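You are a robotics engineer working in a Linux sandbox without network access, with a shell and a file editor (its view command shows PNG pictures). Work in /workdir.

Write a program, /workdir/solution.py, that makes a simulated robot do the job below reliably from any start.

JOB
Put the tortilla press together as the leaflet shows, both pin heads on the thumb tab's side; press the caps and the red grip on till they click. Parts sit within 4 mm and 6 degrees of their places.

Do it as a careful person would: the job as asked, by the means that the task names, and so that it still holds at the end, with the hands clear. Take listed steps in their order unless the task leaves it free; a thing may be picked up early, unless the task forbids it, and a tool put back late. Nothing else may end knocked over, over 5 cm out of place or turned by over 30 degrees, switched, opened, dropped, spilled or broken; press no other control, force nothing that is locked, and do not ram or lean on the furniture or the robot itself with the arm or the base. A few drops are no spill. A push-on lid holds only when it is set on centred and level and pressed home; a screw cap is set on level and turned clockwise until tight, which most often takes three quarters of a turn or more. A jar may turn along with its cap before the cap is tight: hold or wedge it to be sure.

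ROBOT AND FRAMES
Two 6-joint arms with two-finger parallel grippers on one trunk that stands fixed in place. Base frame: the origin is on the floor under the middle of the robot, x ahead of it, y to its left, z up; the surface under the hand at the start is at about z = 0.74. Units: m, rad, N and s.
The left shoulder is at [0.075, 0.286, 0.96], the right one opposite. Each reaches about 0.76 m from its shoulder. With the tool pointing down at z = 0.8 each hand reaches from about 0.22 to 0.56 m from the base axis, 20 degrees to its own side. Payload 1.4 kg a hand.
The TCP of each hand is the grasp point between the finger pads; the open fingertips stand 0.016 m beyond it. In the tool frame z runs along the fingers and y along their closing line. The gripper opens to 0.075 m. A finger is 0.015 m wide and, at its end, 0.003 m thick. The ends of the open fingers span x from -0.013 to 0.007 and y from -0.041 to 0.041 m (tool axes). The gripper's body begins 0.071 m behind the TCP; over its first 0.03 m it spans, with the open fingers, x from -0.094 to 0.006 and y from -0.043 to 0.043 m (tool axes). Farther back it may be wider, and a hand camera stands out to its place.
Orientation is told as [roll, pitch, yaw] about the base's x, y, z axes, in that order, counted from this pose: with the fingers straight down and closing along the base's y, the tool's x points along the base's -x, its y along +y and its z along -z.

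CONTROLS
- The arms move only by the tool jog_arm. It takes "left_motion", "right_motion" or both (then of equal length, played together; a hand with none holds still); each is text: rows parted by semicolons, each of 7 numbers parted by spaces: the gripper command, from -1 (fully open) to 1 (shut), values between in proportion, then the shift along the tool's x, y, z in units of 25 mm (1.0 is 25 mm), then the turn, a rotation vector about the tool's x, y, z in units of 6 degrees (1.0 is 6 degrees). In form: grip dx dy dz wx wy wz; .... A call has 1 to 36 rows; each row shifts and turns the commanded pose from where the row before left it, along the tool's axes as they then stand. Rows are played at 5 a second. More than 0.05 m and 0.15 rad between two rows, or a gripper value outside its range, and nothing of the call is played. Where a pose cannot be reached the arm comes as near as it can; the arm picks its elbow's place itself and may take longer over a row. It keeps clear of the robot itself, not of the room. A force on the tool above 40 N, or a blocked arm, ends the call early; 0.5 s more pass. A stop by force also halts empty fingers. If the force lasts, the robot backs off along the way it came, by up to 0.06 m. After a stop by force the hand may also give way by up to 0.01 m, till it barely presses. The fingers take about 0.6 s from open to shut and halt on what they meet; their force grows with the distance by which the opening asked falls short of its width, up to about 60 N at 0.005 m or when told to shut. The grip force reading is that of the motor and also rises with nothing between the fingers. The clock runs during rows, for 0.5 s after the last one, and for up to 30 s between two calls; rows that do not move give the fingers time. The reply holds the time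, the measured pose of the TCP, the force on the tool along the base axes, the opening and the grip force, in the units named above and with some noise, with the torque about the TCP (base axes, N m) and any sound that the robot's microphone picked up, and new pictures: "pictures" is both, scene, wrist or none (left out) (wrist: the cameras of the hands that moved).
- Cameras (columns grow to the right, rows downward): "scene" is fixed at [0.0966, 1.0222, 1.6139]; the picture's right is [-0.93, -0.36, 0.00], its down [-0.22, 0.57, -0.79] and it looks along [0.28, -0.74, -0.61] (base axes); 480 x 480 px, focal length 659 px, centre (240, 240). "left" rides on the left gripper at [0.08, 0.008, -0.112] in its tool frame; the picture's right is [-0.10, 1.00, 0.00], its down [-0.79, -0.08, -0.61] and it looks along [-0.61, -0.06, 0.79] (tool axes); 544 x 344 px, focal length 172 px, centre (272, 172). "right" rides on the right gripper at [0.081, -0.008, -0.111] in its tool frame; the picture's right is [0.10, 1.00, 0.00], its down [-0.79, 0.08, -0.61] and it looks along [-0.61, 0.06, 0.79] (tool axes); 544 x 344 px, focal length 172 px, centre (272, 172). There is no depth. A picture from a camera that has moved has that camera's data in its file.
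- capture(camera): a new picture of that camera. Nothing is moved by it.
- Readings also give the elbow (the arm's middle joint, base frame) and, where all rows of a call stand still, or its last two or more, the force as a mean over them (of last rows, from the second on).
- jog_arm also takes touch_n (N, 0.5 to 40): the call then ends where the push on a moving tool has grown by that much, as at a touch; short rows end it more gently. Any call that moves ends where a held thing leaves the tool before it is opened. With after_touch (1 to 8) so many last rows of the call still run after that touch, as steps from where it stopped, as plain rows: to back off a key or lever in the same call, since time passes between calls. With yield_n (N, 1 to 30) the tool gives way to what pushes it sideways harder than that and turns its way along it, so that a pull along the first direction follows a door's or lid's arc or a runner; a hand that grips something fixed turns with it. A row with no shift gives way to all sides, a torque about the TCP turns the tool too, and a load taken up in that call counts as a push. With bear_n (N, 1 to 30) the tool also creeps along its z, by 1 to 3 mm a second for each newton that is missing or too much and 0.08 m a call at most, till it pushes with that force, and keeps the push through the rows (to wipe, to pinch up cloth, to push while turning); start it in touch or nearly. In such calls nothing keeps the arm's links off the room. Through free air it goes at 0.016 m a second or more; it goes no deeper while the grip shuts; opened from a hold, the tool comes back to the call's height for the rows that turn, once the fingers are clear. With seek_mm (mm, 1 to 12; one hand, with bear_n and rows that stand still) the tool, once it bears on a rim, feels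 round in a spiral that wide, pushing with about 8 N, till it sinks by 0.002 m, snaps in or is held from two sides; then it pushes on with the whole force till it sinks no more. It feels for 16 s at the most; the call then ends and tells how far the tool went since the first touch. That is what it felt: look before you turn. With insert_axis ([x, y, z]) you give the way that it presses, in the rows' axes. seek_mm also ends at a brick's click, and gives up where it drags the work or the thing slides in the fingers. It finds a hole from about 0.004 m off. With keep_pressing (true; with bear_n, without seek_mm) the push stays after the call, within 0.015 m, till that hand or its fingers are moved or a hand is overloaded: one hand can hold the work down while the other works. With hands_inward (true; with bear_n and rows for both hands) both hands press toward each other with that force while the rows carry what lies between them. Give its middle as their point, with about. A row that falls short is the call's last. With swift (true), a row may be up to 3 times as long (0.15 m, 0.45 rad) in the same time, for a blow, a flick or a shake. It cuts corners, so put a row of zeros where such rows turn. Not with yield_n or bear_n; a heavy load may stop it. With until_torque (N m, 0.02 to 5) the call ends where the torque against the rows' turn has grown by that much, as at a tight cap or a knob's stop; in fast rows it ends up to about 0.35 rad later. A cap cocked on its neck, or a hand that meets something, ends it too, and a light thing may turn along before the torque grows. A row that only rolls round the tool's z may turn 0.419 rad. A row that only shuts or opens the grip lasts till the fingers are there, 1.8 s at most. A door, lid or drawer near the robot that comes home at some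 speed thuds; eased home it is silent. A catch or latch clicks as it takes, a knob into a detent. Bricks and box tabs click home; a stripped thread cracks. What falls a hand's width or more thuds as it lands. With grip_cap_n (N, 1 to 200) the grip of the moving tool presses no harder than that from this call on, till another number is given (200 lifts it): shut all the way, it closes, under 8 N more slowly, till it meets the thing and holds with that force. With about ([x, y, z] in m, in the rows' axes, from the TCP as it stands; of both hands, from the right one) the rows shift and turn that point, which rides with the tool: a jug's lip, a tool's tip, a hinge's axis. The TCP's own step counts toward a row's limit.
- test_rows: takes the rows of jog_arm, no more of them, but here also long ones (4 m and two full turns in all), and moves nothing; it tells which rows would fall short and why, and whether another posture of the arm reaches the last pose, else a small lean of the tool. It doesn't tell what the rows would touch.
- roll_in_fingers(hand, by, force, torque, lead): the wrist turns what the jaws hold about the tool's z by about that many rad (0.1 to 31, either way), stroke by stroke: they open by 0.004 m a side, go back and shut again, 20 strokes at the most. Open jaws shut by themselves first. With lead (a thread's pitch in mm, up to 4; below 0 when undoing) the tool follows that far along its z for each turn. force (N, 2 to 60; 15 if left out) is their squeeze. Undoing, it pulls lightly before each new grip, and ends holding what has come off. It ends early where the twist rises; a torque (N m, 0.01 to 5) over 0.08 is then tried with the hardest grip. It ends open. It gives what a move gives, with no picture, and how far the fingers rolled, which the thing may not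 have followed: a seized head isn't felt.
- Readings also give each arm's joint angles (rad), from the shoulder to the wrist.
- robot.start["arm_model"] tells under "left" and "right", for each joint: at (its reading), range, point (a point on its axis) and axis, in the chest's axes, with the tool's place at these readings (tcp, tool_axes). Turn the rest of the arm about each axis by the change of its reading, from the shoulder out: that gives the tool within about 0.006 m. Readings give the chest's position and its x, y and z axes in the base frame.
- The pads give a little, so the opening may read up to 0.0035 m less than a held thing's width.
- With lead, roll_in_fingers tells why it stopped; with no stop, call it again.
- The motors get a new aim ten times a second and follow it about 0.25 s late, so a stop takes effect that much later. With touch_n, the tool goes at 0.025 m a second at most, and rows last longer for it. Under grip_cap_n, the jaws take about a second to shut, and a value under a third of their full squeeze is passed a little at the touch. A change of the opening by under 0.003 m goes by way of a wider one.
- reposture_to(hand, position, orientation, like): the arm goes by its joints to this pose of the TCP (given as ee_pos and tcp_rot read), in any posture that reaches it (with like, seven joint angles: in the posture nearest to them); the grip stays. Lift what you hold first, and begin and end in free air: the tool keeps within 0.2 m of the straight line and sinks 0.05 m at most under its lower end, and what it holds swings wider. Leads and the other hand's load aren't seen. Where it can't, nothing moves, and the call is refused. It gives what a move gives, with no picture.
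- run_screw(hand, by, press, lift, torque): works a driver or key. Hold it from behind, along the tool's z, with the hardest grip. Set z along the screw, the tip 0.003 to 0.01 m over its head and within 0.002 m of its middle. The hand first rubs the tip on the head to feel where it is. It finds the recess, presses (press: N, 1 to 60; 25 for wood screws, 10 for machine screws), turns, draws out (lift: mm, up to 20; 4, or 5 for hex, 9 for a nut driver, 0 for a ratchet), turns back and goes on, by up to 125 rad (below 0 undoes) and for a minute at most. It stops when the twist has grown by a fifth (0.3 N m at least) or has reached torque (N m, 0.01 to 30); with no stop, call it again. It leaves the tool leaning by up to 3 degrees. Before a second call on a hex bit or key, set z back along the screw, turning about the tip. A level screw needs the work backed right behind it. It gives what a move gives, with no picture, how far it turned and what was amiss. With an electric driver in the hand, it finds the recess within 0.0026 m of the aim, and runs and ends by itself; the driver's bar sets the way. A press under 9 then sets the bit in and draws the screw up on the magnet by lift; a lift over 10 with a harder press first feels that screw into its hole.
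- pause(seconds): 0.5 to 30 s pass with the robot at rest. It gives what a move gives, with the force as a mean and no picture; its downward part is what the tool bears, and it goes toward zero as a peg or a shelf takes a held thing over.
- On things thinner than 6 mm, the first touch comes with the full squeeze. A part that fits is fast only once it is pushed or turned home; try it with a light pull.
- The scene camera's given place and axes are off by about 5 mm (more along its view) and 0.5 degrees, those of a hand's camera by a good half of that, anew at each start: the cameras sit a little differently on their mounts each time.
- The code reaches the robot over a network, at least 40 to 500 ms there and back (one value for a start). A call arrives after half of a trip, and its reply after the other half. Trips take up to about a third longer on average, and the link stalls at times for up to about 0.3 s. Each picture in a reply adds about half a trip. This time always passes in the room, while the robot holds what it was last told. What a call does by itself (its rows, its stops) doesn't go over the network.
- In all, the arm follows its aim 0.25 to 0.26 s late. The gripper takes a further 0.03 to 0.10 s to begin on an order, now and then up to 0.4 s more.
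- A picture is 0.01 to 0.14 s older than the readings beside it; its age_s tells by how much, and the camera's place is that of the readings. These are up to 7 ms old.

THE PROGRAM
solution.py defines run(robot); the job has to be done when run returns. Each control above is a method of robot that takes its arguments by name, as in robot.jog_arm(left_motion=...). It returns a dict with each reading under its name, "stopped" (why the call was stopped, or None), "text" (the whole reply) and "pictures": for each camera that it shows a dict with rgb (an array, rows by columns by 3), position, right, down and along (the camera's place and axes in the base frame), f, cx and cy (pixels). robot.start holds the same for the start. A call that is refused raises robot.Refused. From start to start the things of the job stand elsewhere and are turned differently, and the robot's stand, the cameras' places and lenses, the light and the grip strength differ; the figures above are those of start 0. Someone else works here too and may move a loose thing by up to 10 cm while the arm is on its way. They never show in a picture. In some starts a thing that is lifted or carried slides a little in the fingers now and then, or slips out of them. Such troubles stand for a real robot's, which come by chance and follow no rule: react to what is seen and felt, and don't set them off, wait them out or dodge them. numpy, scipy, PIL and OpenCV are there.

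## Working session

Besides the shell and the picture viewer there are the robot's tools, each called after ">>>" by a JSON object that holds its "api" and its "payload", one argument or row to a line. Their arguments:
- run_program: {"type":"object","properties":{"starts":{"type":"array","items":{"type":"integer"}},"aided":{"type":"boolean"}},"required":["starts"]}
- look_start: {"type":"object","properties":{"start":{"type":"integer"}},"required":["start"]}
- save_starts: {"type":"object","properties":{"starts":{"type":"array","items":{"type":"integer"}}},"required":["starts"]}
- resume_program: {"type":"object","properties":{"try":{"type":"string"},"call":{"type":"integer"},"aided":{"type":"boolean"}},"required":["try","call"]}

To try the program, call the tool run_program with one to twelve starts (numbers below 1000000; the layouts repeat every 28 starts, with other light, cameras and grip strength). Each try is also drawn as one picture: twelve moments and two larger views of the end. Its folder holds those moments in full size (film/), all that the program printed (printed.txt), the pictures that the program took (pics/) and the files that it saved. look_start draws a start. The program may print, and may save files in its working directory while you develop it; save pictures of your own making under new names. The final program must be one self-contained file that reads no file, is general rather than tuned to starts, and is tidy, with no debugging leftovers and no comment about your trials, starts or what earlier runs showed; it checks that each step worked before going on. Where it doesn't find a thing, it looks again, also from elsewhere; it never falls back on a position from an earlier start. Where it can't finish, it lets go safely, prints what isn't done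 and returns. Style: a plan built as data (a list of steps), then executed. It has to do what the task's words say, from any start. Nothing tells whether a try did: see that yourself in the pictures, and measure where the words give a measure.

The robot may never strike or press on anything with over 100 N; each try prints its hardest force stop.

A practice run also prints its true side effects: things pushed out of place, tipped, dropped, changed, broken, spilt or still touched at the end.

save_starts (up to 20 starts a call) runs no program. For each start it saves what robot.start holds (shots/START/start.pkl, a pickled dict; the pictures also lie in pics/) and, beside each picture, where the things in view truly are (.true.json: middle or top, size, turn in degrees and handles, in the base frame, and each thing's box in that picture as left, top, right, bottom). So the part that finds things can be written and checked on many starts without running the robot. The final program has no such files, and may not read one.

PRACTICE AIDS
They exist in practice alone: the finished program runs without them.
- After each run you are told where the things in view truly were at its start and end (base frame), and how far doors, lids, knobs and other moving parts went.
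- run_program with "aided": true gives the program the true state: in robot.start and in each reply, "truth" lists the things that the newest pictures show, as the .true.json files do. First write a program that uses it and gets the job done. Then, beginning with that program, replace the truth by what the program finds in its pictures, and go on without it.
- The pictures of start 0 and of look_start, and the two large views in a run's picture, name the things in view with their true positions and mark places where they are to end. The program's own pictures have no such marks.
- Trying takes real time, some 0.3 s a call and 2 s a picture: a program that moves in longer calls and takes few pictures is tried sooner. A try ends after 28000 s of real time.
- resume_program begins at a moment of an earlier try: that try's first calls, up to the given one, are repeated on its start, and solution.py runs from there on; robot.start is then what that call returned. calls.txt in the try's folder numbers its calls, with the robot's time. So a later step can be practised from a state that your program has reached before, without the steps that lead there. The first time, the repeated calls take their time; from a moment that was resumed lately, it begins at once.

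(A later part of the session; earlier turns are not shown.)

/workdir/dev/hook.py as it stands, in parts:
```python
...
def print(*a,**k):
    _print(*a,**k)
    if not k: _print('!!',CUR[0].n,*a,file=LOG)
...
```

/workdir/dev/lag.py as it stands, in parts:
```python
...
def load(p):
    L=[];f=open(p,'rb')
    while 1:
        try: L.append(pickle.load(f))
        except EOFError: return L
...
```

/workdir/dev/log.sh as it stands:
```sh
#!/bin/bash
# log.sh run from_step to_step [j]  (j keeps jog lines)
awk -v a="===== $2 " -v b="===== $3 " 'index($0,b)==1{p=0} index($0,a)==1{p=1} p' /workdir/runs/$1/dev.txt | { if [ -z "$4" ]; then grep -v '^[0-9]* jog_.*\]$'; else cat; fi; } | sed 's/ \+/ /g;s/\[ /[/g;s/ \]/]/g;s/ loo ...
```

```bash
cd /workdir && for s in 7 10; do grep -B7 "heard" runs/033_start$s/dev.txt | cut -c1-150 | grep -v look; done; dev/log.sh 033_start10 8 9 | tail -8 | cut -c1-200; python3 - <<'E'
import json,glob
for s in range(28):
    t={}
    for f in glob.glob('/workdir/shots/%d/pics/*.true.json'%s):
        d=json.load(open(f))
        for o in (d if isinstance(d,list) else d.get('things',d.get('truth',[]))):
            t.setdefault(o['name'],set()).add(tuple(o.get('middle',o.get('top'))))
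    b=list(t['press base'])[0]
    g=lambda n:max(p[1] for p in t[n]) if n in t else float('nan')
    print(s,'base %.3f %.3f'%b[:2],'pin dy %.3f'%(g('brass pin')-b[1]),'x',min(p[0] for p in t['brass pin']) if 'brass pin' in t else '', 'lever dy %.3f'%(g('press lever')-b[1]))
E
```

```text
295 jog_ l p[458.   48.2 784.4] gap 16.5 F[-2.6, 3.3, 0.3]
> press_home far cap
297 jog_ r p[459.  -42.3 779.9] gap 4.5 F[-2.4, -4.4, 0.8]
298 jog_ l p[458.   47.1 784.8] gap 16.5 F[-3.8, 3.3, 0.6]
299 jog_ r p[458.7 -41.9 780. ] gap 4.5 F[-2.7, -4.6, 1.1]
300 jog_ l p[458.   45.8 785. ] gap 16.5 F[-3.9, 5.5, 0.0]
301 jog_ r p[458.4 -40.9 779.9] gap 4.5 F[-2.6, -6.6, 0.7] heard: snap
--
> press_home near cap
575 jog_ r p[265.  -47.4 810.9] gap 4.6 F[1.6, 0.2, -2.6]
576 jog_ l p[263.  41. 813.] gap 16.7 F[-2.9, 4.0, 0.4]
577 jog_ r p[265.2 -47.3 811.1] gap 4.6 F[0.6, -1.8, -3.1]
578 jog_ l p[263.6  40.3 813.7] gap 16.7 F[-1.5, 2.1, -0.5]
579 jog_ r p[265.4 -47.1 811.3] gap 4.6 F[-0.3, -2.7, -1.5]
580 jog_ l p[263.7  39.1 813. ] gap 16.7 F[-1.7, 4.5, -2.1] heard: snap
--
658 jog_ r p[411.6  13.5 809.4] gap 20.2 F[2.4, 1.4, -0.2]
> press_home grip
661 jog_ r p[407.4  13.5 809.5] gap 20.2 F[3.9, 1.4, 0.0]
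662 jog_ r p[407.   13.9 809.5] gap 20.2 F[4.0, 1.4, 0.1]
663 jog_ r p[406.2  14.3 809.3] gap 20.2 F[6.1, 1.3, -0.2]
664 jog_ r p[405.2  14.8 809.4] gap 20.2 F[7.0, 0.1, 1.8] heard: snap
392 jog_ r p[461.4 -28.8 771.3] gap 4.7 F[-3.5, -3.4, 1.8]
393 jog_ l p[447.2  75.3 784.2] gap 16.8 F[-2.5, 1.7, -0.1]
394 jog_ r p[461.3 -28.1 771.7] gap 4.7 F[-1.1, -4.5, 1.9]
395 jog_ l p[447.1  73.4 784.5] gap 16.8 F[-3.2, 3.9, -0.9]
396 jog_ r p[460.9 -27.5 771.4] gap 4.7 F[-2.1, -6.0, 0.5]
397 jog_ l p[447.2  71.5 785. ] gap 16.8 F[-4.1, 3.4, -2.2]
398 jog_ r p[460.6 -27.2 771.5] gap 4.7 F[-0.5, -6.6, 1.3]
399 jog_ l p[447.7  69.7 784.6] gap 16.8 F[-4.1, 4.6, -1.5] heard: snap
--
671 jog_ l p[253.5  42.3 812.7] gap 16.5 F[0.6, 1.8, -3.1]
672 jog_ r p[274.9 -58.1 801. ] gap 4.3 F[1.8, -2.6, -1.5]
673 jog_ l p[253.5  41.6 813.1] gap 16.5 F[0.5, 2.7, -5.8]
674 jog_ r p[274.8 -57.6 801.4] gap 4.3 F[1.1, -3.8, -2.4]
675 jog_ l p[253.7  41.1 813.3] gap 16.5 F[-0.3, 4.1, -6.7]
676 jog_ r p[274.1 -56.3 802.3] gap 4.3 F[2.0, -3.4, -3.0]
677 jog_ l p[254.1  40.7 813.5] gap 16.5 F[0.3, 4.3, -6.9]
678 jog_ r p[273.1 -54.6 803.3] gap 4.3 F[1.2, -4.0, -2.5] heard: snap
--
> press_home grip
768 jog_ r p[412.6  23.7 801.2] gap 20.7 F[0.2, -1.9, 1.5]
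769 jog_ r p[411.4  24.  801.2] gap 20.7 F[0.6, -2.6, 2.3]
770 jog_ r p[410.2  24.1 801.1] gap 20.7 F[1.8, -1.7, 2.7]
771 jog_ r p[408.7  24.  800.6] gap 20.7 F[3.9, -0.3, 3.0]
772 jog_ r p[407.1  24.  800.5] gap 20.7 F[3.3, -0.9, 4.2]
773 jog_ r p[406.2  23.6 800.3] gap 20.7 F[3.1, -2.2, 4.0]
774 jog_ r p[404.5  23.4 800.5] gap 20.7 F[4.6, -2.0, 5.2] heard: snap
 764 l0.3/0.0 r0.3/0.2 grip 0.86/0.86 ~[-0.5 5.2 0.1] [0.4 0.2 0.4] H[9.6 0 6] [159 0.1 -89.9] | B 0.70/0.62 359.6 18.9 8.7 x2
 767 l0.1/0.0 r0.3/0.0 grip 0.84/0.83 ~[-0.7 4.8 0.1] [0.3 0.3 0.2] H[9.6 0 6.1] [159 0.1 -89.9] | B 0.69/0.70 359.6 18.8 8.7 x1
> press_home grip
774 jog_ r p[404.5 23.4 800.5] gap 20.7 F[4.6, -2.0, 5.2] heard: snap
> release grip 40 base
> withdraw right
 779 l0.5/0.2 r1.6/0.3 grip 0.90/0.87 ~[-0.3 0.5 0.1] [0.2 0 0.3] | B 0.71/0.82 359.6 18.9 8.7 x1
== saved 9 call 780Traceback (most recent call last):
  File "<stdin>", line 7, in <module>
TypeError: 'NoneType' object is not iterable
```

```bash
cd /workdir && head -c 700 shots/0/pics/000_scene.true.json; echo; cat dev/geo.py | head -30
```

```text
{"time_s": 0.0, "things": [{"name": "press base", "centre": [0.528, -0.013, 0.775], "size": [0.16, 0.228, 0.071], "yaw": -88.0, "tilt": 0, "foot_top_z": [0.74, 0.811], "box": [172, 210, 283, 264]}, {"name": "press lid", "centre": [0.519, 0.335, 0.769], "size": [0.166, 0.189, 0.026], "yaw": -81.0, "tilt": 0, "foot_top_z": [0.756, 0.782], "box": [100, 319, 210, 390]}, {"name": "press lever", "centre": [0.529, 0.212, 0.767], "size": [0.041, 0.022, 0.207], "yaw": -81.0, "tilt": 90, "foot_top_z": [0.756, 0.778], "box": [129, 291, 238, 321]}, {"name": "brass pin", "centre": [0.442, -0.211, 0.757], "size": [0.018, 0.018, 0.087], "yaw": -179.0, "tilt": 90, "foot_top_z": [0.748, 0.766], "box": [287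, 
from vis import *
G0=dict(R=80,dz0=5,dz1=16,yi=21.5,yo=31.5,nx0=-114,nx1=-80,ntop=71,nr=7,ez0=5,nhx=-97,nhz=56,hr=5,fx0=84,fx1=114,ftop=44,fr=7,fhx=99,fhz=29,bx0=110,btop=28,pz=11,
 lR=80,lt=9,lw=8,lx0=-71,lx0t=-62,lh=26,lxb=45,lh2=20,kx0=81,kx1=109,kz0=0,kz1=25,kw=20.5,kr=4,khx=97,khz=12,
 vx0=-12,vx1=12,vw=20.5,vz=11,vr=4,bw=7,bz0=-7,bz1=9,bx1=145,tr=6,tz=1,tx1=195,
 sr=4,hl=12,tabA=-125,tabW=11,tabR=100,lx1=85,rw=1.3,rh=1.5,rl=71,bt=6,lby=130,lbx=115,hr2=4.5,hr3=4.5,tabz=2,pl=87,cl=15,gl=67,cr=9,gr=11,br=1.5,lbt=6)
def base(g):
    p=[prism('z',circle(g['R'],96),g['dz0'],g['dz1'])]
    for s in (-1,1):
        lo,hi=sorted([s*g['yi'],s*g['yo']])
        p+=[prism('y',rrect(g['nx0'],g['nx1'],g['pz'],g['ntop'],[g['nr']]*2+[0,0]),lo,hi),prism('y',rrect(g['fx0'],g['fx1'],g['pz'],g['ftop'],[g['fr']]*2+[0,0]),lo,hi)]
        for c in ((g['nhx'],g['nhz']),(g['fhx'],g['fhz'])): p+=[ring('y',g['hr'],c,lo,-1),ring('y',g['hr'],c,hi,1)]
    p+=[prism('z',rrect(g['nx0'],g['fx1'],-g['yo']+.01,g['yo']-.01),g['ez0'],g['pz']),prism('z',rrect(g['bx0'],g['fx1'],-g['yi'],g['yi']),g['pz'],g['btop'])]
    return p
def lid(g):
    p=[prism('z',circle(g['lR'],96),0,g['lt']),
       prism('y',[(g['lx1'],g['lt']),(g['lx1'],g['lh2']),(g['lxb'],g['lh']),(g['lx0t'],g['lh']),(g['lx0'],g['lt'])],-g['lw'],g['lw']),
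       prism('y',rrect(g['kx0'],g['kx1'],g['kz0'],g['kz1'],g['kr']),-g['kw'],g['kw']),
       prism('z',rrect(79,g['tabR'],-g['tabW'],g['tabW'],[6,0,0,6]),g['tabz'],g['lt'],turn=g['tabA'])]
    p+=[prism('z',rrect(12,g['rl'],-g['rw'],g['rw']),g['lt'],g['lt']+g['rh'],turn=a,sides=False) for a in (45,90,135,-45,-90,-135)]
    return p+[ring('y',g['hr2'],(g['khx'],g['khz']),s*g['kw'],s) for s in (-1,1)]
def lever(g):
    p=[prism('y',rrect(g['vx0'],g['vx1'],-g['vz'],g['vz'],g['vr']),-g['vw'],g['vw']),
       prism('x',rrect(-g['bw'],g['bw'],g['bz0'],g['bz1']),g['vx1'],g['bx1']),
       prism('x',circle(g['tr'],24,(0,g['tz'])),g['bx1'],g['tx1'])]
    return p+[ring('y',g['hr3'],(0,0),s*g['vw'],s) for s in (-1,1)]
def pin(g): return [prism('y',circle(9,24),0,g['hl']),prism('y',circle(g['sr'],16),g['hl'],g['pl'])]
def cap(g): return [prism('y',circle(g['cr'],24),0,g['cl'])]
def grip(g): return [prism('y',circle(g['gr'],24),0,g['gl'])]
def lboard(g): return [prism('z',rrect(-115,115,-130,130,8),0,g['lbt'])]
def pboard(g): return [prism('z',rrect(-115,115,-75,75,8),0,g['bt'])]
```

```bash
cd /workdir && python3 - <<'E'
import json,glob
for s in range(28):
    t={}
    for f in glob.glob('/workdir/shots/%d/pics/*.true.json'%s):
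        for o in json.load(open(f))['things']:
            if 'centre' in o: t.setdefault(o['name'],set()).add((*o['centre'],o['yaw']))
    b=list(t['press base'])[0]
    g=lambda n:max(p[1] for p in t[n]) if n in t else float('nan')
    print(s,'base %.3f %.3f %.0f'%(b[0],b[1],b[3]+90),'pin dy %.3f'%(g('brass pin')-b[1]),'x',min(p[0] for p in t['brass pin']) if 'brass pin' in t else '', 'lever dy %.3f'%(g('press lever')-b[1]), sorted(n for n in t if not any(k in n for k in ('press','pin','grip','board'))))
E
```

```text
0 base 0.528 -0.013 2 pin dy -0.197 x 0.442 lever dy 0.225 []
1 base 0.503 0.013 5 pin dy -0.222 x 0.45 lever dy 0.185 []
2 base 0.509 0.019 -17 pin dy -0.228 x 0.45 lever dy 0.187 []
3 base 0.543 0.086 -3 pin dy -0.195 x 0.45 lever dy 0.238 []
4 base 0.538 0.056 12 pin dy -0.219 x 0.436 lever dy 0.205 []
5 base 0.496 0.085 -7 pin dy -0.244 x 0.45 lever dy 0.185 []
6 base 0.504 0.044 1 pin dy -0.253 x 0.45 lever dy 0.173 []
7 base 0.499 0.025 4 pin dy -0.234 x 0.45 lever dy 0.191 []
8 base 0.498 0.050 -5 pin dy -0.259 x 0.45 lever dy 0.167 []
9 base 0.525 0.090 2 pin dy -0.249 x 0.45 lever dy 0.172 []
10 base 0.517 0.026 -2 pin dy -0.239 x 0.443 lever dy 0.193 []
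11 base 0.535 0.124 -9 pin dy -0.233 x 0.45 lever dy 0.184 []
12 base 0.522 -0.031 -13 pin dy -0.228 x 0.45 lever dy 0.185 []
13 base 0.547 0.083 2 pin dy -0.242 x 0.45 lever dy 0.176 []
14 base 0.517 0.016 -2 pin dy -0.225 x 0.45 lever dy 0.178 []
15 base 0.510 0.039 8 pin dy -0.248 x 0.45 lever dy 0.160 []
16 base 0.509 0.013 -15 pin dy -0.222 x 0.45 lever dy 0.186 []
17 base 0.528 0.101 -19 pin dy -0.210 x 0.45 lever dy 0.202 []
18 base 0.536 0.003 16 pin dy -0.212 x 0.45 lever dy 0.228 []
19 base 0.546 0.072 -1 pin dy -0.231 x 0.45 lever dy 0.192 []
20 base 0.527 0.021 -9 pin dy -0.230 x 0.45 lever dy 0.200 []
21 base 0.501 0.047 12 pin dy -0.256 x 0.45 lever dy 0.186 []
22 base 0.537 -0.044 0 pin dy -0.265 x 0.45 lever dy 0.152 []
23 base 0.502 -0.068 -7 pin dy -0.191 x 0.45 lever dy 0.224 []
24 base 0.496 -0.096 -2 pin dy -0.213 x 0.45 lever dy 0.198 []
25 base 0.515 -0.001 2 pin dy -0.208 x 0.45 lever dy 0.203 []
26 base 0.535 -0.006 12 pin dy -0.203 x 0.45 lever dy 0.202 []
27 base 0.524 0.020 -1 pin dy -0.229 x 0.45 lever dy 0.188 []
```

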